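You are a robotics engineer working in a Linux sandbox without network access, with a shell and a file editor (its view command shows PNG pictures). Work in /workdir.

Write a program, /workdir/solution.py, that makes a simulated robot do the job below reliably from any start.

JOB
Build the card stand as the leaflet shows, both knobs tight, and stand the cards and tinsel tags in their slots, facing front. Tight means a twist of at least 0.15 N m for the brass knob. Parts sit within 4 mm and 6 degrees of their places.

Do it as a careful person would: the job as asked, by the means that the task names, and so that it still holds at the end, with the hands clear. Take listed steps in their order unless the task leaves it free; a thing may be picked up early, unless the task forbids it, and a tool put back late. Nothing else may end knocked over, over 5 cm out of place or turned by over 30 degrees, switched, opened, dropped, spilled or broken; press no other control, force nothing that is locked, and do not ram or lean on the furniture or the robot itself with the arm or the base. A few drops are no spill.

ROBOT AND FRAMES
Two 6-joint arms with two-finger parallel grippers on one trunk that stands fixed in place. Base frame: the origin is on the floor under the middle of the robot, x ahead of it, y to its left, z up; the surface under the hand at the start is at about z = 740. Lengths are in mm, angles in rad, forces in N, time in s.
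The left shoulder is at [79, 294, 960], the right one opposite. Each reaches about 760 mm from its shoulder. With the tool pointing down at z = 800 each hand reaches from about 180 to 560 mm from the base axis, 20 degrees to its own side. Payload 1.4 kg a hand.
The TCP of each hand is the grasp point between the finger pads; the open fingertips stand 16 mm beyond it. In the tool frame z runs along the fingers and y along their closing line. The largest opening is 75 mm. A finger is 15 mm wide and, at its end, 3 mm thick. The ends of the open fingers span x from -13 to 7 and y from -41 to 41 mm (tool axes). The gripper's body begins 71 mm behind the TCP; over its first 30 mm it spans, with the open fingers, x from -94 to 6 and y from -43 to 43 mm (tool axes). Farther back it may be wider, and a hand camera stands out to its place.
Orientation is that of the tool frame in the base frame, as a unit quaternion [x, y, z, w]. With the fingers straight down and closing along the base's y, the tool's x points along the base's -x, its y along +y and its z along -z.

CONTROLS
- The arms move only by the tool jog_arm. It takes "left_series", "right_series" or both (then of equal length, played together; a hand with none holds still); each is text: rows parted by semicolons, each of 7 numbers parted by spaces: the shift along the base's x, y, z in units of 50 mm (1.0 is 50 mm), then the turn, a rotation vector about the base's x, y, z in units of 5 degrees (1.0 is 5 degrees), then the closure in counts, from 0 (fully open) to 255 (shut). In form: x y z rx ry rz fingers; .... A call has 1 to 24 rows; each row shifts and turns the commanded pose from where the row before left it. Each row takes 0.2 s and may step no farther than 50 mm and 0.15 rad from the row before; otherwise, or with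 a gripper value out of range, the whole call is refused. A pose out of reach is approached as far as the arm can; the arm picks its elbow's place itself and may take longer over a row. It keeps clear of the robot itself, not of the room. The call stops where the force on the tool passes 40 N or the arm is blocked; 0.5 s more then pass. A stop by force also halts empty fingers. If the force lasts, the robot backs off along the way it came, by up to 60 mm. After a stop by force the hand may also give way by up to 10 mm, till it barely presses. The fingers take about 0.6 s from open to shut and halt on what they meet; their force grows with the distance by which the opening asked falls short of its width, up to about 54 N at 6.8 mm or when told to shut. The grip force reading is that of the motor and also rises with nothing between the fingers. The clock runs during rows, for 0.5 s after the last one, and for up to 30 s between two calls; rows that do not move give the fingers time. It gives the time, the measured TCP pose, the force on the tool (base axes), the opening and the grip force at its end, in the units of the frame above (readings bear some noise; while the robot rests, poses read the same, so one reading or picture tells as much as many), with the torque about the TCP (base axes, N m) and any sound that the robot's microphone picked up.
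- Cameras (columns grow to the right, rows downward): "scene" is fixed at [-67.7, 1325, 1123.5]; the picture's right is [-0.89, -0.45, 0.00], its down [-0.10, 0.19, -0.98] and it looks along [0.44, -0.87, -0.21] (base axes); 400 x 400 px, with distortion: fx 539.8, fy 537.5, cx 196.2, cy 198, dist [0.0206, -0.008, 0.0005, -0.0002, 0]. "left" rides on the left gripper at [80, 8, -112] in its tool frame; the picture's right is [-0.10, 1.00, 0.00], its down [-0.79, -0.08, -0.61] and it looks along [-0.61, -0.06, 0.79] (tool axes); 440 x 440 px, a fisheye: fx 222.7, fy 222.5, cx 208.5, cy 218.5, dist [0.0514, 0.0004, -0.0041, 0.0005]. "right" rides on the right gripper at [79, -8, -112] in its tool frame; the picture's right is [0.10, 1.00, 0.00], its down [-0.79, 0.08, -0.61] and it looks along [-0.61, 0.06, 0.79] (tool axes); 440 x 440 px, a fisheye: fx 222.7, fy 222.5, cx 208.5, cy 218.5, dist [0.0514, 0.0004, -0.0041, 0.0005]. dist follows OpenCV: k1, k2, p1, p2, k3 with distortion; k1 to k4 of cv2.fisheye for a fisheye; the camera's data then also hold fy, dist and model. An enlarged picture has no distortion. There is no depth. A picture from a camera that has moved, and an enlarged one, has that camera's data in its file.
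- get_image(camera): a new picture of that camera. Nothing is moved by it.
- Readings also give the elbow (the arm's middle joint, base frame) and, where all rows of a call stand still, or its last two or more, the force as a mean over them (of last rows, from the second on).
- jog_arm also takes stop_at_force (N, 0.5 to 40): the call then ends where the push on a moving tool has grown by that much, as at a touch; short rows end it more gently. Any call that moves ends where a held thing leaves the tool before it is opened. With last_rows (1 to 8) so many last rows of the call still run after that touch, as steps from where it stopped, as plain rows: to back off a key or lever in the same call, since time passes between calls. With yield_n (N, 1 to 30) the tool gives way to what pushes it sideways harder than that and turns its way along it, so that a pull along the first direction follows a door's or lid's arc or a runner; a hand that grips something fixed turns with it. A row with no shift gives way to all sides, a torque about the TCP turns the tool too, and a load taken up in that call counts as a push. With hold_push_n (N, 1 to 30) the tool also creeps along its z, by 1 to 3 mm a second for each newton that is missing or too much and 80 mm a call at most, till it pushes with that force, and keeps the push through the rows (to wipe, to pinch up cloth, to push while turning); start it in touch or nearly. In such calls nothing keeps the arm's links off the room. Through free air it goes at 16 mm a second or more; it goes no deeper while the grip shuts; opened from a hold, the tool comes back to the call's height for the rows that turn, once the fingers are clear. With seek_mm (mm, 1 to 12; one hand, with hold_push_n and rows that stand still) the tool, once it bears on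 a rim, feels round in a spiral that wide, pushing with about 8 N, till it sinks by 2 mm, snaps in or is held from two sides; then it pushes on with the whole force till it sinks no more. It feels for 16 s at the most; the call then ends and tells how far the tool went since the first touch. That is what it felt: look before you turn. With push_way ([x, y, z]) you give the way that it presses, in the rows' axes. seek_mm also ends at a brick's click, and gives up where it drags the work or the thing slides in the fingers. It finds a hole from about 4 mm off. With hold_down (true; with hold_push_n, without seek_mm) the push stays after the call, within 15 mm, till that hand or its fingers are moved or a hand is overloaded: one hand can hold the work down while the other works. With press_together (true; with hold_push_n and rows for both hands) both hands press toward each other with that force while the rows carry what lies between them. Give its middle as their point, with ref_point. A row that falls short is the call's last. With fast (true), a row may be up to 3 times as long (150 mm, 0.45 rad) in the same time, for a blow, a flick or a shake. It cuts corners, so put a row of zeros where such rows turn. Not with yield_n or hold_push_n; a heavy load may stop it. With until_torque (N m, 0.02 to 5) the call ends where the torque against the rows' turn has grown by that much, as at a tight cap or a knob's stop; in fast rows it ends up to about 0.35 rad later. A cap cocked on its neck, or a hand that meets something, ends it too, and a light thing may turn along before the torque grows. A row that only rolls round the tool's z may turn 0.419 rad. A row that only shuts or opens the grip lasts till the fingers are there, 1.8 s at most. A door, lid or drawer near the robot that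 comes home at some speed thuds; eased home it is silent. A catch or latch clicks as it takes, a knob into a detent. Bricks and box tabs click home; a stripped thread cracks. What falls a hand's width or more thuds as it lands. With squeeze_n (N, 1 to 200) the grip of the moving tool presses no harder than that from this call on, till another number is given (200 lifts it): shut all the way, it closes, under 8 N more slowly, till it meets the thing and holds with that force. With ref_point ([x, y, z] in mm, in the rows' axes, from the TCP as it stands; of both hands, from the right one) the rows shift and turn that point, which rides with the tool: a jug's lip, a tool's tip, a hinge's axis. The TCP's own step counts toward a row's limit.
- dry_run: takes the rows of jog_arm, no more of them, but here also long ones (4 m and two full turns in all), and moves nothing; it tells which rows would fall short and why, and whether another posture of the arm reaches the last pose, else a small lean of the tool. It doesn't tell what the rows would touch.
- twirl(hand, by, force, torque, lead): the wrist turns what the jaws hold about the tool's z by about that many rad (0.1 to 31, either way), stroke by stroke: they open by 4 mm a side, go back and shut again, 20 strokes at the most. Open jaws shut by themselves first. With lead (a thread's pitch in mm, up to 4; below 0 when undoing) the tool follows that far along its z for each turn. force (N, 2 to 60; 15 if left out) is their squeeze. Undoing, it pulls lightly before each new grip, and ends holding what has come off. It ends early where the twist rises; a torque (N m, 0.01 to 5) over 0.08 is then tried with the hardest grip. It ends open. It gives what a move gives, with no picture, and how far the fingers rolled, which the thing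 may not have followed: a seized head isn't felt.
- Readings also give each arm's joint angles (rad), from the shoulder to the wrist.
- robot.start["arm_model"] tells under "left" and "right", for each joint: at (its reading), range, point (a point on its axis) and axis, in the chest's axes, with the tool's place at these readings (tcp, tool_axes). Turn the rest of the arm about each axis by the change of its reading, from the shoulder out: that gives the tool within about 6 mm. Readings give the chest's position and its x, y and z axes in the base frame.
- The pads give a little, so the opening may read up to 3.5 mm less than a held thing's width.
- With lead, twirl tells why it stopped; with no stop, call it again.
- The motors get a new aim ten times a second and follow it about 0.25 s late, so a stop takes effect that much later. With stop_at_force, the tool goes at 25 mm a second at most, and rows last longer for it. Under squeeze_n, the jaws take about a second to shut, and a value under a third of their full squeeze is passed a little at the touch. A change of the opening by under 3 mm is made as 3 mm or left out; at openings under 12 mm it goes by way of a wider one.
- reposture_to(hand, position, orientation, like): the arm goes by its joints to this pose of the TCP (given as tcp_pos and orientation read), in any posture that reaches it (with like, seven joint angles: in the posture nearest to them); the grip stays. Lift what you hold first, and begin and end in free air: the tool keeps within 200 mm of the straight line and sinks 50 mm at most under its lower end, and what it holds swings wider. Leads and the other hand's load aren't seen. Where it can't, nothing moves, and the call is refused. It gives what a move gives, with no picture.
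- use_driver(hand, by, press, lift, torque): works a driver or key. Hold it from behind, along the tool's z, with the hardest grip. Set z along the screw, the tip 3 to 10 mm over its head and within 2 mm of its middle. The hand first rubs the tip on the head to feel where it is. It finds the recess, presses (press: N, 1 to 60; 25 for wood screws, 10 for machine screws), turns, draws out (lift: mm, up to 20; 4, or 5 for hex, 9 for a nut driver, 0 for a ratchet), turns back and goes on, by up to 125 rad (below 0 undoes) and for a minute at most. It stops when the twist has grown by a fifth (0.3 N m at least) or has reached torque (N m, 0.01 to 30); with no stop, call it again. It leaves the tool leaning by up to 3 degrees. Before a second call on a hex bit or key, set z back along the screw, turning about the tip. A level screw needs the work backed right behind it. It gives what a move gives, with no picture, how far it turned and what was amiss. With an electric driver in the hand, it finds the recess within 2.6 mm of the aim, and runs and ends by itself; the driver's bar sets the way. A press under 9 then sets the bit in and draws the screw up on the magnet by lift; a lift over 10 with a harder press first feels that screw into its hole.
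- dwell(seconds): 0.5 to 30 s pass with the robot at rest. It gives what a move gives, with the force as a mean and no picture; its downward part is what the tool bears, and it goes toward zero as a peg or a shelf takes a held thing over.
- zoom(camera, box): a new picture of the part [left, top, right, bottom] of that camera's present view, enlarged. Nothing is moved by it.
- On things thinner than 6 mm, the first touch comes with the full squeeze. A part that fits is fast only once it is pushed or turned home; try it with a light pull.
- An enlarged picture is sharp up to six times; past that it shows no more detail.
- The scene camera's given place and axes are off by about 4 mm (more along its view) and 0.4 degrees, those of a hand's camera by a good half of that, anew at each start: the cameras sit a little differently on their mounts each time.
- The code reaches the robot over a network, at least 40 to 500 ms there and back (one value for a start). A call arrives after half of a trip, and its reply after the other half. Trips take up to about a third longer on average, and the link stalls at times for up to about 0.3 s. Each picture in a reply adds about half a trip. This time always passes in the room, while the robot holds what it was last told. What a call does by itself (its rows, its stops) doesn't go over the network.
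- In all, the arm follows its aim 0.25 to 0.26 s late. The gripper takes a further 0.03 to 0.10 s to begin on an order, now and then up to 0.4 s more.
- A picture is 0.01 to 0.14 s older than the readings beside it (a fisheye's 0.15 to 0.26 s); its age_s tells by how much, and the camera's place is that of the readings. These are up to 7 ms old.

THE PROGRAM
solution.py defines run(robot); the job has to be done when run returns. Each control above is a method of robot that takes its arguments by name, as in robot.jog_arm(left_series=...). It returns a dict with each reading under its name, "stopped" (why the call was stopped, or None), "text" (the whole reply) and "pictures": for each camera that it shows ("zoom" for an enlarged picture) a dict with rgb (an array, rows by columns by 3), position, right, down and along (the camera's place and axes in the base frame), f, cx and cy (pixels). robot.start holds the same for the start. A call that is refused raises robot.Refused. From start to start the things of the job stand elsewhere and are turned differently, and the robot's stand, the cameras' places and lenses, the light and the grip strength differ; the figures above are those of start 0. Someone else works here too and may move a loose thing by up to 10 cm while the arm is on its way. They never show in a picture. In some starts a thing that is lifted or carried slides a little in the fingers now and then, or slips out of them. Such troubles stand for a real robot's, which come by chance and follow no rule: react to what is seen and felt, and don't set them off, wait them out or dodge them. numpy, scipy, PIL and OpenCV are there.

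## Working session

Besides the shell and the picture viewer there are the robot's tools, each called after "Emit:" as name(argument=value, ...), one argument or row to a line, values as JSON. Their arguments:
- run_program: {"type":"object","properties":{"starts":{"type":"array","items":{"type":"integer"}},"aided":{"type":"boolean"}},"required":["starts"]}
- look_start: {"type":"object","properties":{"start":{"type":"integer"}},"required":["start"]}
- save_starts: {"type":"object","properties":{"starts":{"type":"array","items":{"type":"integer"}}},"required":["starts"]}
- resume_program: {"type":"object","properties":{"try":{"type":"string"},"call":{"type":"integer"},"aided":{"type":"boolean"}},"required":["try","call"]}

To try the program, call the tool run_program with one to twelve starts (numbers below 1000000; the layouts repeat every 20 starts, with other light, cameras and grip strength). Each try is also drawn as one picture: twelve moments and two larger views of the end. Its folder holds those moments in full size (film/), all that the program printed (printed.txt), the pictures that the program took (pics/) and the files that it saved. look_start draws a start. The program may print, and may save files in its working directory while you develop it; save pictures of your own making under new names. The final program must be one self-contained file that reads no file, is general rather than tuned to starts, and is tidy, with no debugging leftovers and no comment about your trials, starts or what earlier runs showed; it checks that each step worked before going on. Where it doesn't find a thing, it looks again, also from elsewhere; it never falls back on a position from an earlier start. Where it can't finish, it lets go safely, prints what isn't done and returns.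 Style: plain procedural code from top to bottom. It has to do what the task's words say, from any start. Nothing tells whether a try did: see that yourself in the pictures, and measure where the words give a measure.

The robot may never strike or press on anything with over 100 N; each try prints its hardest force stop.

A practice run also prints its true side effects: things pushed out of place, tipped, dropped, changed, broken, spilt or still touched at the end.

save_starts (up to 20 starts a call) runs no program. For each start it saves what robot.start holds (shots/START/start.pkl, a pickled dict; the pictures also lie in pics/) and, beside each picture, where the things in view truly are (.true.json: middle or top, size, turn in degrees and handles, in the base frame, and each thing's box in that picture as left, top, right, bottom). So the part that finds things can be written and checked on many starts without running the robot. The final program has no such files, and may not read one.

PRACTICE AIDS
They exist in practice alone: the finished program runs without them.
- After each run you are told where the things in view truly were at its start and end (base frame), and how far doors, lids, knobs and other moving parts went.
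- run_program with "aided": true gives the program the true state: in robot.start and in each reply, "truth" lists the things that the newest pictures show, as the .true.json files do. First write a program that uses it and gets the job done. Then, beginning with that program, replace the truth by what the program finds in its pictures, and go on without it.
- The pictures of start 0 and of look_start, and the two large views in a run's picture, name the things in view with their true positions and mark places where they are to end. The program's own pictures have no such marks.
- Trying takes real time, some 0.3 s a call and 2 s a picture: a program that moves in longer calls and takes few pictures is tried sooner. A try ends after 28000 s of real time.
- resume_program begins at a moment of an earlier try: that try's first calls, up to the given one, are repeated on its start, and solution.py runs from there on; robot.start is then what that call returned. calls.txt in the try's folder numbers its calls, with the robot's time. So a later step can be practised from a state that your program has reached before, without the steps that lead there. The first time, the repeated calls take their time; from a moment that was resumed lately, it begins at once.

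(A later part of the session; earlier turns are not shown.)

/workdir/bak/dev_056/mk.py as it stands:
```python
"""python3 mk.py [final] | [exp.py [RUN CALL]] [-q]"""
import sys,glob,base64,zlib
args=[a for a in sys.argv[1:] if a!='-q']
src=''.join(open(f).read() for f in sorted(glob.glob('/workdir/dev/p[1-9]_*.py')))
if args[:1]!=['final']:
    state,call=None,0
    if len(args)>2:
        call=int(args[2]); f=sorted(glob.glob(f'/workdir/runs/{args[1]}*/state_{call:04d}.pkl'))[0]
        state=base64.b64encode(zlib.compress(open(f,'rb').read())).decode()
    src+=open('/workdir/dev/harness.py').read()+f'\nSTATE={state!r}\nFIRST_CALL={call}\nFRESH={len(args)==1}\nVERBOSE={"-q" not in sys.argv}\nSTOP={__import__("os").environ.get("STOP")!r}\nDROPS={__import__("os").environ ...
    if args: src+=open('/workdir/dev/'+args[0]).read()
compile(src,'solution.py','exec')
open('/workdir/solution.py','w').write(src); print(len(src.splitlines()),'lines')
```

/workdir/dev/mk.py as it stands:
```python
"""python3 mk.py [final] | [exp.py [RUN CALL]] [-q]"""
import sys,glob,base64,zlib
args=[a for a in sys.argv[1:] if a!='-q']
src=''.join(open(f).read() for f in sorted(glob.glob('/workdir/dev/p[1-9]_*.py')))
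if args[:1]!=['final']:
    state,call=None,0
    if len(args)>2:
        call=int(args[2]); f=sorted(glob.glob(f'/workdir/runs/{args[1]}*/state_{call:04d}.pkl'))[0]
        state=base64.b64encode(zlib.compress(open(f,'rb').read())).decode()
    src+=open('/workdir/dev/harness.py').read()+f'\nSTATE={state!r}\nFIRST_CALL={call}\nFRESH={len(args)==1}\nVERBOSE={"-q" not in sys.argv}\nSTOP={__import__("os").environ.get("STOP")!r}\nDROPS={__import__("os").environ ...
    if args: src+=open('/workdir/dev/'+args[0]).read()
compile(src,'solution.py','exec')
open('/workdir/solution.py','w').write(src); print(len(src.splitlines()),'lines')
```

```bash
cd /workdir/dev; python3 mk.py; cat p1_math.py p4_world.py
```

```text
2585 lines
import re
from functools import lru_cache
from itertools import product
from types import SimpleNamespace

import cv2
import numpy as np
from scipy.linalg import block_diag
from scipy.sparse.csgraph import dijkstra
from scipy.spatial import ConvexHull
from scipy.spatial.transform import Rotation
from scipy.ndimage import gaussian_filter1d, maximum_filter

HANDS = ("left", "right")
TABLE_Z = 740.0
DEG = np.pi / 180


# ---------------------------------------------------------------- poses (4 x 4, mm)

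def frame(rot=None, pos=(0, 0, 0)):
    T = np.eye(4)
    if rot is not None:
        T[:3, :3] = rot
    T[:3, 3] = pos
    return T


def rot_of(vector):
    return cv2.Rodrigues(np.asarray(vector, float))[0]


def shift(x, y, z):
    return frame(None, (x, y, z))


def turn_x(deg):
    return frame(rot_of((deg * DEG, 0, 0)))


def turn_y(deg):
    return frame(rot_of((0, deg * DEG, 0)))


def turn_z(deg):
    return frame(rot_of((0, 0, deg * DEG)))


def inv(T):
    return frame(T[:3, :3].T, -T[:3, :3].T @ T[:3, 3])


def step_pose(d):
    """The pose of a small step (shift, rotation vector)."""
    return frame(rot_of(d[3:]), d[:3])


def rotvec(R):
    axis = np.array([R[2, 1] - R[1, 2], R[0, 2] - R[2, 0], R[1, 0] - R[0, 1]]) / 2
    sine, cosine = np.linalg.norm(axis), (np.trace(R) - 1) / 2
    if cosine < -0.9:
        return Rotation.from_matrix(R).as_rotvec()
    return axis if sine < 1e-9 else axis * np.arctan2(sine, cosine) / sine


def pose_step(T):
    return np.concatenate([T[:3, 3], rotvec(T[:3, :3])])


def adjoint(T):
    """Carries a small step from T's own axes to those of its parent."""
    R, (x, y, z) = T[:3, :3], T[:3, 3]
    A = np.zeros((6, 6))
    A[:3, :3] = A[3:, 3:] = R
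    A[:3, 3:] = np.array([[0, -z, y], [z, 0, -x], [-y, x, 0]]) @ R
    return A


def apply(T, points):
    return np.asarray(points, float) @ T[:3, :3].T + T[:3, 3]


def unit(v):
    return v / np.maximum(np.linalg.norm(v, axis=-1, keepdims=True), 1e-9)


def heading(T):
    return np.arctan2(T[1, 0], T[0, 0]) / DEG


def spread(mm, deg):
    """A covariance of a pose from standard deviations along and about its axes."""
    return np.diag(np.concatenate([np.ones(3) * mm, np.ones(3) * deg * DEG]) ** 2)


# ---------------------------------------------------------------- arm kinematics

SIDE = {"left": 1, "right": -1}
SHOULDER_OUT, UPPER_ARM, FOREARM, WRIST_LINK, TCP_BACK, TCP_ASIDE = 20.2, 263.9, (245.0, 60.1), 71.9, 168.4, 43.9
JOINT_LOW = np.array([-2.58, -1.53, 0.035, -1.535, 0.1, -2.059])
JOINT_HIGH = np.array([3.01, 2.05, 3.05, 1.535, 3.04, 2.059])


def arm_chain(hand, q):
    """The tool's pose, and a point on each joint's axis and that axis."""
    s = SIDE[hand]
    steps = [((60, 300 * s, 960), (0, 0, -s), q[0]),
             ((SHOULDER_OUT, 0, 0), (0, 1, 0), q[1]),
             ((0, 0, UPPER_ARM), (0, 1, 0), q[2]),
             ((-FOREARM[1], 0, FOREARM[0]), (0, 1, 0), q[3]),
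             ((0, 0, WRIST_LINK), (-s, 0, 0), q[4] - np.pi / 2),
             ((0, 0, 0), (0, 0, -s), q[5])]
    R, p, points, axes = np.eye(3), np.zeros(3), [], []
    for offset, axis, angle in steps:
        p = p + R @ offset
        points.append(p)
        axes.append(R @ axis)
        R = R @ rot_of(np.multiply(axis, angle))
    return frame(R, p + R @ (TCP_ASIDE, 0, TCP_BACK)), np.array(points), np.array(axes)


def arm_pose(hand, q):
    return arm_chain(hand, q)[0]


def arm_jacobian(hand, q):
    """The tool's step in its own axes for a turn of each joint."""
    T, points, axes = arm_chain(hand, q)
    return np.vstack([(np.cross(axes, T[:3, 3] - points) @ T[:3, :3]).T, (axes @ T[:3, :3]).T])


def arm_joints(hand, T):
    """Joint angles (elbow up) for a pose of the tool, and the room to the nearest limit in rad."""
    s = SIDE[hand]
    wrist = apply(T, (-TCP_ASIDE, 0, -TCP_BACK)) - (60, 300 * s, 960)
    head = np.arctan2(wrist[1], wrist[0])
    R = rot_of((0, 0, -head)) @ T[:3, :3]
    pitch = np.arctan2(R[0, 2], R[2, 2])
    swing = np.arcsin(np.clip(R[1, 2], -1, 1))
    roll = np.arctan2(R[1, 0], R[1, 1])
    out = np.hypot(wrist[0], wrist[1]) - SHOULDER_OUT - WRIST_LINK * np.sin(pitch)
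    up = wrist[2] - WRIST_LINK * np.cos(pitch)
    fore, far = np.hypot(*FOREARM), np.hypot(out, up)
    bend = np.arccos(np.clip((far ** 2 - UPPER_ARM ** 2 - fore ** 2) / (2 * UPPER_ARM * fore), -1, 0.988))      # never quite straight
    lift = np.arctan2(out, up) - np.arctan2(fore * np.sin(bend), UPPER_ARM + fore * np.cos(bend))
    elbow = bend + np.arctan2(FOREARM[1], FOREARM[0])
    nod = (pitch - lift - elbow + np.pi) % (2 * np.pi) - np.pi
    q = np.array([-s * head, lift, elbow, nod, np.pi / 2 + s * swing, -s * roll])
    room = min(np.min(q - JOINT_LOW), np.min(JOINT_HIGH - q), (UPPER_ARM + fore - far) / 100)
    return q, room


def tool_pose(pos, yaw=0.0, pitch=0.0, toward=0.0):
    """The tool turned by yaw from pointing down, then its fingers swung by pitch toward a heading."""
    return shift(*pos) @ turn_z(toward) @ turn_y(-pitch) @ turn_z(yaw - toward) @ turn_y(180)


# ---------------------------------------------------------------- what is known of the world
# One Kalman filter holds the errors of both arms and the pose of each thing and camera on its parent.

now = SimpleNamespace()
PAD = shift(0, 0, 8)        # the middle of the pads, in the tool
ARM_SPREAD = np.concatenate([DEG * np.array([0.8, 0.6, 0.6, 2, 2, 2]),               # joint offsets
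                             DEG * np.array([0.01, 0.06, 0.06, 0.3, 0.3, 0.3]),      # give for each N m
                             [5, 5, 5], [0.3 * DEG] * 3, [2, 2, 2],                  # shoulder, forearm
                             [0.6] * 3, [0.15 * DEG] * 3])                           # the rest; changes with posture


def add_state(cov):
    n = len(now.cov)
    now.cov = block_diag(now.cov, cov)
    return slice(n, len(now.cov))


def add_thing(name, kind, parent, pose, cov):
    now.things[name] = SimpleNamespace(kind=kind, parent=parent, pose=pose, at=add_state(cov), source=(parent, pose))


def read_pose(hand):
    return frame(Rotation.from_quat(now.reply[hand + "_orientation"]).as_matrix(), now.reply[hand + "_tcp_pos"])


def read_joints(hand):
    return np.array(now.reply[hand + "_joint angles"])[[0, 1, 3, 4, 5, 6]]


def begin(robot):
    now.robot, now.reply, now.cov, now.things, now.arms = robot, robot.start, np.zeros((0, 0)), {}, {}
    now.rng, now.furniture = np.random.default_rng(0), [(TABLE, np.eye(4)), (TRUNK, np.eye(4))]
    now.meetings, now.whim, now.steps = {hand: [] for hand in HANDS}, 0.0, {}
    now.lenses = {camera: prepare(picture) for camera, picture in robot.start["pictures"].items()}
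    now.gains = {camera: np.ones(3) for camera in now.lenses}
    for hand in HANDS:
        now.arms[hand] = SimpleNamespace(error=np.zeros(len(ARM_SPREAD)), at=add_state(np.diag(ARM_SPREAD ** 2)),
                                         aim=read_pose(hand), sag=np.zeros(6), going=np.zeros(6), opening=75.0, held=None)
        mount = inv(read_pose(hand)) @ now.lenses[hand]["pose"]
        add_thing(hand + " camera", None, hand, mount, spread(1.5, 0.25))
    add_thing("scene camera", None, None, now.lenses["scene"]["pose"], spread(5, 0.5))


def arm_truth(hand, q):
    """Where the tool truly is at these readings, and its step for each of the arm's errors."""
    error = now.arms[hand].error
    T, points, axes = arm_chain(hand, q)
    middles = [points[0], (points[1] + points[2]) / 2, (points[2] + points[3]) / 2, (points[3] + points[4]) / 2,
               points[4], apply(T, (-44, 0, -115))]
    mass = np.array([0, 1.4, 1.0, 0.45, 0.4, 0.7])
    torque = np.array([np.cross(mass[j:] @ (middles[j:] - points[j]), (0, 0, -0.00981)) @ axes[j] for j in range(6)])
    q = q + error[:6] + error[6:12] * torque
    T, J = arm_pose(hand, q), arm_jacobian(hand, q)
    forearm = turn_z(-SIDE[hand] * q[0] / DEG) @ turn_y((q[1] + q[2]) / DEG)
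    slope = np.hstack([J, J * torque, adjoint(inv(T) @ shift(*points[0])), adjoint(inv(T) @ forearm)[:, :3], np.eye(6)])
    return T @ step_pose(slope[:, 12:] @ error[12:]), slope


def locate(name):
    """The pose of a thing or hand, and its step for each entry of the filter's state."""
    slope = np.zeros((6, len(now.cov)))
    if name is None:
        return np.eye(4), slope
    if name in HANDS:
        q = read_joints(name)
        T, slope[:, now.arms[name].at] = arm_truth(name, q)
        return T @ inv(arm_pose(name, q)) @ read_pose(name), slope
    thing = now.things[name]
    T, slope = locate(thing.parent)
    slope = adjoint(inv(thing.pose)) @ slope
    slope[:, thing.at] = np.eye(6)
    return T @ thing.pose, slope


def pose_of(name):
    return locate(name)[0]


def relation(name, other):
    """The pose of a thing as seen from another, with its slope and covariance."""
    (T, slope), (origin, origin_slope) = locate(name), locate(other)
    T = inv(origin) @ T
    slope = slope - adjoint(inv(T)) @ origin_slope
    return T, slope, slope @ now.cov @ slope.T


def correct(slope, step, information):
    """Takes in a measured step; information is the inverse of its covariance and may be singular."""
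    gain = now.cov @ slope.T @ np.linalg.solve(np.eye(6) + information @ slope @ now.cov @ slope.T, information)
    change = gain @ step
    now.cov -= gain @ slope @ now.cov
    now.cov = (now.cov + now.cov.T) / 2
    for arm in now.arms.values():
        arm.error += change[arm.at]
    for thing in now.things.values():
        thing.pose = thing.pose @ step_pose(change[thing.at])


def loosen(name, cov):
    """The thing may have moved by this much along and about its own axes."""
    at = now.things[name].at
    now.cov[at, at] += cov


def play_of(name):
    """How a thing may move unnoticed: in the fingers, on the table, or in its slot."""
    thing = now.things[name]
    if thing.parent in HANDS:
        turn = adjoint(inv(thing.pose) @ PAD)
        return turn @ spread((2, 0.05, 2), (0.05, 4, 0.05)) @ turn.T
    if thing.parent is None:
        turn = adjoint(inv(frame(thing.pose[:3, :3])))
        return turn @ spread((4, 4, 0.1 if thing.kind == "base" else 4), (0.02, 0.02, 1.2) if thing.kind == "base" else 1.5) @ turn.T
    return spread((1, 2, 3), (2, 2.5, 1))


def attach(name, parent):
    """The thing rides on another parent from now on."""
    thing = now.things[name]
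    thing.pose, slope, _ = relation(name, parent)
    thing.parent = parent
    now.cov[thing.at] = slope @ now.cov
    now.cov[:, thing.at] = now.cov @ slope.T


def put(name, parent, pose, cov):
    """Forgets where the thing was."""
    thing = now.things[name]
    thing.parent, thing.pose = parent, pose
    now.cov[thing.at] = now.cov[:, thing.at] = 0
    now.cov[thing.at, thing.at] = cov


def arm_moved(hand, turned):
    """The part of the arm's error that no model explains drifts as the joints turn."""
    arm = now.arms[hand]
    keep, rest = np.exp(-turned / 0.5), slice(arm.at.stop - 6, arm.at.stop)
    arm.error[-6:] *= keep
    now.cov[rest] *= keep
    now.cov[:, rest] *= keep
    now.cov[rest, rest] += np.diag(ARM_SPREAD[-6:] ** 2) * (1 - keep ** 2) + spread(0.25, 0.05) * (turned > 0)


def doubt_arms(part):
    """Gives back this part of the first doubt about the arms, in case that a wrong fit has misled the filter."""
    for arm in now.arms.values():
        now.cov[arm.at, arm.at] += part * np.diag(ARM_SPREAD ** 2)


def doubt_posture(hand, name, cov):
    """The arm may err so much in its present posture that a thing seems to have moved by this."""
    rest, turn = slice(now.arms[hand].at.stop - 6, now.arms[hand].at.stop), adjoint(relation(name, hand)[0])
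    now.cov[rest, rest] += turn @ cov @ turn.T


def riders(name):
    """The thing and all that rides on it."""
    return [name] + [n for child, thing in now.things.items() if thing.parent == name and thing.kind for n in riders(child)]


def arm_links(hand, q, opening):
    """The arm's models and their poses at true joint angles."""
    T, points, _ = arm_chain(hand, q)
    mount, plane = shift(*now.arms[hand].error[12:15]), turn_z(-SIDE[hand] * q[0] / DEG)
    links = [(hand_model(round(opening)), mount @ T)]
    for model, j in ((WRIST, 3), (FOREARM_LINK, 2), (UPPER_LINK, 1)):
        links.append((model, mount @ shift(*points[j]) @ plane @ turn_y(q[1:j + 1].sum() / DEG)))
    return links


def joints_for(hand, T):
    """True joint angles for a true pose of the tool, and the room that their readings leave to the limits."""
    error = now.arms[hand].error
    q, room = arm_joints(hand, shift(*-error[12:15]) @ T)
    return q, min(room + 0.02, np.min(q - error[:6] - JOINT_LOW), np.min(JOINT_HIGH - q + error[:6]))


def joints_now(hand):
    return joints_for(hand, pose_of(hand))[0]


def world_scene():
    """The names of all things, and the models and poses of these, the table, the trunk and the arms."""
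    names = [name for name, thing in now.things.items() if thing.kind]
    scene = [(MODELS[now.things[name].kind], pose_of(name)) for name in names] + now.furniture[:2]
    for hand in HANDS:
        scene += arm_links(hand, joints_now(hand), now.reply[hand + "_width"])
    return names, scene
```

```bash
cd /workdir/dev; cat p5_motion.py; cat harness.py
```

```text
# ---------------------------------------------------------------- keeping clear

LEVERS = np.array([600, 600, 450, 280, 230, 130])      # about how far the hand goes for a rad of each joint


class Trouble(Exception):
    """A step did not work."""


def other(hand):
    return HANDS[hand == "left"]


def blocks_of(scene):
    """Six planes and eight corners for each block of these (model, pose)."""
    return np.concatenate([np.concatenate([m["blocks"][:, :6] @ inv(T), m["blocks"][:, 6:] @ T.T], 1) for m, T in scene])


def gap(a, b):
    """At least so far apart are two sets of blocks; below zero they overlap."""
    def outside(a, b):
        corners = b[:, 6:].transpose(1, 0, 2).reshape(-1, 4)
        return (a[:, :6].reshape(-1, 4) @ corners.T).reshape(len(a), 6, 8, len(b)).min(2).max(1)
    return np.maximum(outside(a, b), outside(b, a).T).min()


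def placed(name):
    return MODELS[now.things[name].kind], pose_of(name)


def fixtures(skip=(), furniture=None):
    """The blocks of all that the hands do not hold."""
    names = [n for n, thing in now.things.items() if thing.kind and thing.parent not in HANDS and n not in skip]
    return blocks_of([placed(n) for n in names] + (furniture or now.furniture))


def arm_blocks(hand):
    arm = now.arms[hand]
    return blocks_of(arm_links(hand, joints_now(hand), arm.opening) + ([placed(arm.held)] if arm.held else []))


def clearance(hand, q, opening, room, rival=None, load=None):
    """The gap between an arm, with a load (model, pose in the tool), and the room or the other arm."""
    links = arm_links(hand, q, opening)
    carried = [(load[0], links[0][1] @ load[1])] if load else []
    body = blocks_of(carried + links)
    least = gap(body[:-1], room)
    if q[2] > 2.1:                           # the folded arm brings the camera near to the upper arm
        least = min(least, gap(blocks_of(links[:1]), body[-1:]))
    if rival is not None:
        least = min(least, 0.55 * (gap(body, rival) - 8))
    if load:
        least = min(least, gap(body[:len(load[0]["blocks"])], body[-3:]))
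    return least


def load_of(hand):
    held = now.arms[hand].held
    return (MODELS[now.things[held].kind], now.things[held].pose) if held else None


def find_path(hand, goal, margins=(28, 16, 7, 7, 7), start=None, rival=None):
    """Joint positions that lead to the goal well clear of everything, or None. With a start and a rival's blocks,
    it is for the empty hand at a later time."""
    room, opening, load = fixtures(), 45, None
    if start is None:
        start, rival, opening, load = joints_now(hand), arm_blocks(other(hand)), now.arms[hand].opening, load_of(hand)
    ends = [(q, clearance(hand, q, opening, room, rival, load)) for q in (start, goal)]
    if ends[1][1] < -3:
        return None

    def free(q, margin):
        need = min([margin] + [g - 2 + 0.005 * margin * np.linalg.norm((q - end) * LEVERS) for end, g in ends])
        return clearance(hand, q, opening, room, rival, load) > need

    def way_is_free(a, b, margin):
        count = int(np.linalg.norm((b - a) * LEVERS) / 14) + 2
        return all(free(a + (b - a) * k / count, margin) for k in sorted(range(1, count), key=lambda k: -(k & -k)))

    if way_is_free(start, goal, margins[0]):
        return [start, goal]
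    tools = [arm_links(hand, q, opening)[0][1] for q in (start, goal)]
    for margin in margins:
        drawn = [joints_for(hand, shift(-x, 0, z) @ T @ shift(0, 0, -back))[0] for T in tools
                 for x, z, back in ((0, 35, 0), (15, 70, 0), (0, 120, 0), (40, 170, 0), (0, 0, 45), (0, 40, 80), (60, 60, 0))]
        for k in range(1600 // margin):
            between = start + (goal - start) * now.rng.choice([0, 1, now.rng.random()])
            lifted = shift(*now.rng.normal((-20, 0, 90), 45)) @ arm_links(hand, between, opening)[0][1]
            aside = now.rng.normal(size=6) * 60 / LEVERS
            drawn.append((joints_for(hand, lifted)[0], between + aside * now.rng.uniform(0.4, 2),
                          between + (park_joints(hand) - between) * now.rng.uniform(0, 0.7) + aside)[k % 3])
        drawn = np.clip(drawn, JOINT_LOW + 0.08, JOINT_HIGH - 0.08)
        nodes, checked = np.array([start, goal] + [q for q in drawn if q[2] > 0.5 and free(q, margin)]), set()
        lengths = np.linalg.norm((nodes[:, None] - nodes) * LEVERS, axis=2)
        lengths = lengths + 50 + 0.002 * lengths ** 2
        for _ in range(400):
            total, before = dijkstra(lengths, indices=1, return_predecessors=True)
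            if total[0] > 1e5:
                break
            route = [0]
            while route[-1] != 1:
                route.append(before[route[-1]])
            for i, j in zip(route, route[1:]):
                if (i, j) not in checked and not way_is_free(nodes[i], nodes[j], margin):
                    lengths[i, j] = lengths[j, i] = 1e6
                    break
                checked.add((i, j))
            else:
                for k in range(len(route) - 2, 0, -1):
                    if way_is_free(nodes[route[k - 1]], nodes[route[k + 1]], margin):
                        del route[k]
                return nodes[route]
    return None


# ---------------------------------------------------------------- moving

DEAD_BAND = np.array([5, 10, 10, 7, 6, 6]) / 1000       # friction holds each joint within this of its aim
STIFFNESS = np.array([80, 80, 80, 5, 5, 5]) * 1000.0    # N mm a rad
BIG_JOINTS = np.array([1, 1, 1, 0, 0, 0])
UP = np.array([0, 0, 1.0])


def aim_reached(poses):
    """The aim after rows through these poses: the last one, or else part way along the row that fell short."""
    short = re.search(r"out of reach.*?row (\d+).*?short by ([\d.]+) mm and ([\d.]+) rad", now.reply["text"])
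    if not short:
        return poses[-1]
    start, end = poses[int(short[1]) - 1:][:2]
    step = pose_step(inv(start) @ end)
    part = 1 - (float(short[2]) + 200 * float(short[3])) / (np.linalg.norm(step[:3]) + 200 * np.linalg.norm(step[3:]) + 0.1)
    return start @ step_pose(step * max(part, 0))


def send(aims, **options):
    """Plays rows that lead to these aims ({hand: poses as they are read}). Tells why it was stopped."""
    steps = {hand: [(a, b[:3, 3] - a[:3, 3], rotvec(b[:3, :3] @ a[:3, :3].T)) for a, b in zip([now.arms[hand].aim] + poses, poses)]
             for hand, poses in aims.items()}
    parts = 1 + np.max([[int(max(np.linalg.norm(way) / 49, np.linalg.norm(turn) / 0.148)) for _, way, turn in each]
                        for each in steps.values()], axis=0)
    aims = {hand: [frame(rot_of(turn * k / n) @ T[:3, :3], T[:3, 3] + way * k / n)
                   for (T, way, turn), n in zip(steps[hand], parts) for k in range(1, n + 1)] for hand in aims}
    for first in range(0, max(map(len, aims.values())), 24):
        series, before = {}, {hand: read_joints(hand) for hand in HANDS}
        ways = {hand: [now.arms[hand].aim] + poses[first:first + 24] for hand, poses in aims.items()}
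        for hand, poses in ways.items():
            steps = [[*(b - a)[:3, 3] / 50, *rotvec(b[:3, :3] @ a[:3, :3].T) / (5 * DEG)] for a, b in zip(poses, poses[1:])]
            closure = " %d" % round(255 * (1 - now.arms[hand].opening / 75))
            series[hand + "_series"] = ";".join(" ".join("%.5f" % v for v in step) + closure for step in steps)
        now.reply = now.robot.jog_arm(**series, **options)
        for hand, poses in ways.items():
            arm_moved(hand, np.abs(read_joints(hand) - before[hand]).sum())
            now.arms[hand].aim = read_pose(hand) if now.reply["stopped"] else aim_reached(poses)
        if now.reply["stopped"] or "out of reach" in now.reply["text"]:
            return now.reply["stopped"] or "a pose is out of reach"
    return None


def readings_for(hand, q):
    """The joint readings at which the arm truly stands at these joint angles."""
    goal, guess = arm_links(hand, q, 0)[0][1], q - now.arms[hand].error[:6]
    T, slope = arm_truth(hand, guess)
    weight = np.array([1, 1, 1, 200, 200, 200])
    J = slope[:, :6] * weight[:, None]
    return guess + np.linalg.solve(J.T @ J + 200 * np.eye(6), J.T @ (pose_step(inv(T) @ goal) * weight))


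def within_limits(q):
    return np.clip(q, JOINT_LOW + 0.01, JOINT_HIGH - 0.01)


def aims_along(hand, path, pace=1.0):
    """Aims for rows along a path of joint angles, easing in and out."""
    sag = now.arms[hand].sag
    path = [arm_joints(hand, now.arms[hand].aim)[0]] + [within_limits(readings_for(hand, q) - sag) for q in path]
    fine = np.vstack([np.linspace(a, b, 2 + int(np.abs(b - a).max() / 0.05))[1:] for a, b in zip(path, path[1:])])
    fine = np.vstack([path[0], fine])
    poses = [arm_pose(hand, q) for q in fine]
    steps = np.array([pose_step(inv(a) @ b) for a, b in zip(poses, poses[1:])])
    rows = np.max([np.linalg.norm(steps[:, :3], axis=1) / 44, np.linalg.norm(steps[:, 3:], axis=1) / 0.135,
                   np.abs(np.diff(fine, axis=0)).max(1) / 0.2], axis=0)
    clock = np.concatenate([[0], np.cumsum(rows + 1e-6)]) / pace
    speeds = np.concatenate([[0.5], np.ones(max(0, int(clock[-1]))), [0.5, 0.2]])
    times = np.cumsum(speeds) / speeds.sum() * clock[-1]
    return [arm_pose(hand, [np.interp(t, clock, column) for column in fine.T]) for t in times]


def follow(hand, path, pace=1.0):
    play(hand, aims_along(hand, path, pace))


def straight(hand, goal, start=None):
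    """Joint angles along the straight way of the tool to a pose."""
    start = pose_of(hand) if start is None else start
    step = pose_step(inv(start) @ goal)
    count = 1 + int(max(np.linalg.norm(step[:3]) / 15, np.linalg.norm(step[3:]) / 0.1))
    return [joints_for(hand, start @ step_pose(step * k / count))[0] for k in range(1, count + 1)]


def park_joints(hand):
    return joints_for(hand, tool_pose((270, 440 * SIDE[hand], 1010), 15 * SIDE[hand], 20, 15 * SIDE[hand]))[0]


def park(hand):
    path = find_path(hand, park_joints(hand))
    if path is not None and np.abs(path[0] - path[-1]).max() > 0.1:
        follow(hand, path[1:])


def travel(hand, goal, alone=False):
    """Takes the arm to these joint angles; unless alone, the other arm moves aside if it is in the way."""
    cramped = not alone and gap(blocks_of(arm_links(hand, goal, 40)), arm_blocks(other(hand))) < 100
    path = None if cramped else find_path(hand, goal, (28, 16))
    if path is None:
        if not alone:
            park(other(hand))
        path = find_path(hand, goal)
    if path is None:
        raise Trouble("no free way for the %s arm" % hand)
    follow(hand, path[1:])


def bend_elbow(hand):
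    """An elbow that has gone through its straight position comes back only while the hand sinks at full stretch."""
    q, stops = read_joints(hand), [(0, 0), (-0.47, 0), (-0.15, 0.17), (-0.39, 0.6)]
    if q[2] < 0.28:
        turns = np.vstack([np.linspace(a, b, 9)[1:] for a, b in zip(stops, stops[1:])])
        send({hand: [arm_pose(hand, within_limits(q + (0, lift, bend, -lift - bend, 0, 0))) for lift, bend in turns]})


def set_opening(hand, opening, **options):
    now.arms[hand].opening = float(np.clip(opening, 0, 75))
    send({hand: [now.arms[hand].aim]}, **options)


def give(hand, q, point, way, push=(0, 0, 0), twist=0.0):
    """The step of the joints' aims, mostly the soft wrist's, that shifts a point which rides on the tool
    this way, and also pushes there (N) and twists about the upright (N mm)."""
    _, points, axes = arm_chain(hand, q)
    J = np.cross(axes, point - points).T
    return (J.T @ (np.linalg.solve(J / STIFFNESS @ J.T, way) + push) + axes[:, 2] * twist) / STIFFNESS


def aim_at(hand, q, extra=0.0):
    return arm_pose(hand, within_limits(readings_for(hand, q) - now.arms[hand].sag + extra))


def play(hand, aims, **options):
    stopped = send({hand: aims}, **options)
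    if stopped or read_joints(hand)[2] < 0.2:
        raise Trouble(stopped or "the %s elbow is overstretched" % hand)


def miss(hand, goal, point):
    """The step from a pose that rides on the tool to where it is with the tool at its goal."""
    return pose_step(inv(pose_of(hand) @ point) @ goal @ point)


def settle(hand, goal, point, way, within, tries=3, lead_in=()):
    """Brings a pose that rides on the tool to rest where it is with the tool at its goal, ready to go on this way.
    The big joints arrive going that way, which takes up their friction; the wrist is shaken free of its own."""
    arm, q = now.arms[hand], joints_for(hand, goal)[0]
    going = np.where(joints_for(hand, shift(*way) @ goal)[0] - q > -3e-4, 1, -1) * BIG_JOINTS
    unhindered, shifted, off = arm.sag - DEAD_BAND * (going - arm.going), np.zeros(3), np.zeros(6)
    arm.sag, arm.going = unhindered, going
    slope = np.array([joints_for(hand, shift(*axis) @ goal)[0] - q for axis in np.eye(3)]).T
    for attempt in range(tries):
        behind = -DEAD_BAND * going
        far = np.linalg.norm(miss(hand, goal, point)[:3]) > 10
        aims = aims_along(hand, list(lead_in) + [q + 3 * behind], 0.5)[:-1] if far else [aim_at(hand, q, 3 * behind)]
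        for back, shake in zip((3, 2.2, 1.6, 1.1, 0.7, 0.4, 0.2, 0, 0), (25, -22, 19, -16, 13, -10, 8, -6, 0)):
            aims.append(aim_at(hand, q, back * behind + shake * (1 - BIG_JOINTS) / 1000))
        play(hand, aims)
        lead_in, before, off = (), off, miss(hand, goal, point)
        # A miss is put down to the joints' sag, but to a shift of the aim where that would take much sag.
        error = (0.95 if np.linalg.norm(off[:3]) > 2.5 and off[:3] @ before[:3] >= 0 else 0.5) * (joints_now(hand) - q)
        drift = np.linalg.solve(slope.T @ slope + 0.007 ** 2 * np.eye(3), slope.T @ error)
        arm.sag, arm.aim, shifted = np.clip(arm.sag + error - slope @ drift, -0.06, 0.06), shift(*drift) @ arm.aim, shifted + drift
        say("     settle", pretty(off), arm.sag * 1000, drift)
        if np.all(np.abs(off[:3]) < within) and np.linalg.norm(off[3:]) < 0.8 * DEG * max(1, within[0] / 2):
            return
        if attempt and np.linalg.norm(off[:3]) > 7:
            arm.sag, arm.aim = unhindered, shift(*-shifted) @ arm.aim
            return


def creep(hand, path, extras):
    """Goes on slowly from where the arm has settled, taking up the friction of each big joint that turns back."""
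    arm, aims, turned_at = now.arms[hand], [], path[0]
    for q, extra in zip(path, extras):
        going = np.where((q - turned_at) * arm.going < -0.002, -arm.going, arm.going)
        turned_at = np.where((q - turned_at) * going > 0, q, turned_at)
        arm.sag, arm.going = arm.sag - DEAD_BAND * (going - arm.going), going
        aims.append(aim_at(hand, q, extra))
    play(hand, aims)


# ================================================================ development harness
import pickle, base64, zlib, time, traceback
np.set_printoptions(precision=1, suppress=True, linewidth=170)
DEV = SimpleNamespace(calls=0, pics=0, shot=0, truth=None, log=[], t0=time.time())
TRUE_NAMES = {"stand base": "base", "stepped side": "side", "top bar": "bar", "tinsel tag": "tag"}


class Spy:
    def __init__(self, robot):
        self.robot, self.start, self.Refused = robot, robot.start, robot.Refused

    def __getattr__(self, name):
        def call(**kw):
            r = getattr(self.robot, name)(**kw)
            DEV.calls += 1
            DEV.pics += name in ("zoom", "get_image")
            if r.get("truth") and name in ("zoom", "get_image"):
                DEV.truth = r["truth"]
            if r.get("stopped"):
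                say("STOPPED", r["stopped"])
            DEV.log.append((DEV.calls, name, kw, {k: v for k, v in r.items() if k != "pictures"}))
            return r
        return call


def say(*a):
    print("%4d" % DEV.calls, *a, file=open("say.txt", "a"))


def pretty(step):
    return "[%5.1f %5.1f %5.1f |%5.1f %5.1f %5.1f]" % tuple(step / [1, 1, 1, DEG, DEG, DEG])


def freeze():
    d = {k: v for k, v in vars(now).items() if k not in ("robot", "lenses")}
    d["reply"] = {k: v for k, v in now.reply.items() if k not in ("pictures", "truth")}
    d["lenses"] = {c: dict({k: v for k, v in l.items() if k not in ("rgb", "image")}, image=np.zeros((l["image"].shape[0], 1))) for c, l in now.lenses.items()}
    return pickle.dumps(d)


def checkpoint(label):
    open("state_%04d.pkl" % DEV.calls, "wb").write(freeze())
    say("==", label, "t=%.0f real=%.0f pics=%d" % (now.reply["time_s"], time.time() - DEV.t0, DEV.pics), "cpu=%.0f" % time.process_time())


_measure, _take_picture = measure, take_picture


def take_picture(camera, *a, **k):
    pic = _take_picture(camera, *a, **k)
    pic["call"] = DEV.calls
    open("look_%04d.pkl" % DEV.calls, "wb").write(zlib.compress(pickle.dumps((camera, {k: v for k, v in pic.items() if k != "image"}, freeze(), DEV.truth)), 1))
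    return pic


def measure(camera, pic, name, *a, **k):
    fit = _measure(camera, pic, name, *a, **k)
    if VERBOSE or not fit.good:
        say("   %s %-11s m%.2f w%4.1f c%.2f %s %s" % (camera[0], name, fit.matched, fit.weight, fit.colour, pretty(fit.step), "" if fit.good else "BAD"))
    return fit


def traced(name, show=lambda *a: ""):
    inner = globals()[name]

    def outer(*a, **k):
        if name in CHECKPOINTS:
            checkpoint(name + " " + str(show(*a)))
        else:
            say(" ", name, show(*a))
        return inner(*a, **k)
    globals()[name] = outer


CHECKPOINTS = ("do_step", "insert", "tighten")
traced("tighten", lambda s: s.name)
traced("do_step", lambda s, *a: s.name)
traced("insert", lambda h, s, *a: h + " " + s.name)
traced("refind", lambda n: n)
traced("slide", lambda n, g, w, s, goals, *a: "%s %s" % (n, [T[:2, 3] for T in goals]))
traced("hand_over", lambda h, *a: h)
traced("close_on", lambda h, n, g, *a: "%s %s pad %s z %s" % (h, n, (g.pose @ PAD)[:3, 3], g.pose[:3, 2].round(2)))
traced("set_down", lambda h, *a: h)
_run, _pick_up = run, pick_up


def pick_up(name, places):
    if name == STOP:
        raise KeyboardInterrupt
    hand = _pick_up(name, places)
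    if name in DEV.drops:
        DEV.drops.remove(name)
        way = DEV.rng.uniform((-10, -40, 30), (35, 40, 90))
        path = find_path(hand, joints_for(hand, shift(*way) @ pose_of(hand))[0])
        if path is not None:
            follow(hand, path[1:])
        set_opening(hand, now.arms[hand].width + 8)
        set_opening(hand, 0)
        say("DROPPED", name, way)
        raise Trouble("dropped for practice")
    return hand


def run(robot):
    spy = Spy(robot)
    DEV.rng = np.random.default_rng(int(abs(sum(robot.start["left_tcp_pos"] + robot.start["right_tcp_pos"])) * 10))
    DEV.drops = [str(DEV.rng.choice(group)) for group in DROPS]
    try:
        if STATE:
            vars(now).update(pickle.loads(zlib.decompress(base64.b64decode(STATE))))
            now.robot, DEV.calls = spy, FIRST_CALL
            experiment()
        elif FRESH:
            begin(spy)
            experiment()
        else:
            _run(spy)
    except KeyboardInterrupt:
        print("STOP reached")
    except Exception:
        say(traceback.format_exc())
        print(traceback.format_exc()[-120:])
    checkpoint("end")
    pickle.dump(DEV.log, open("log.pkl", "wb"))
```

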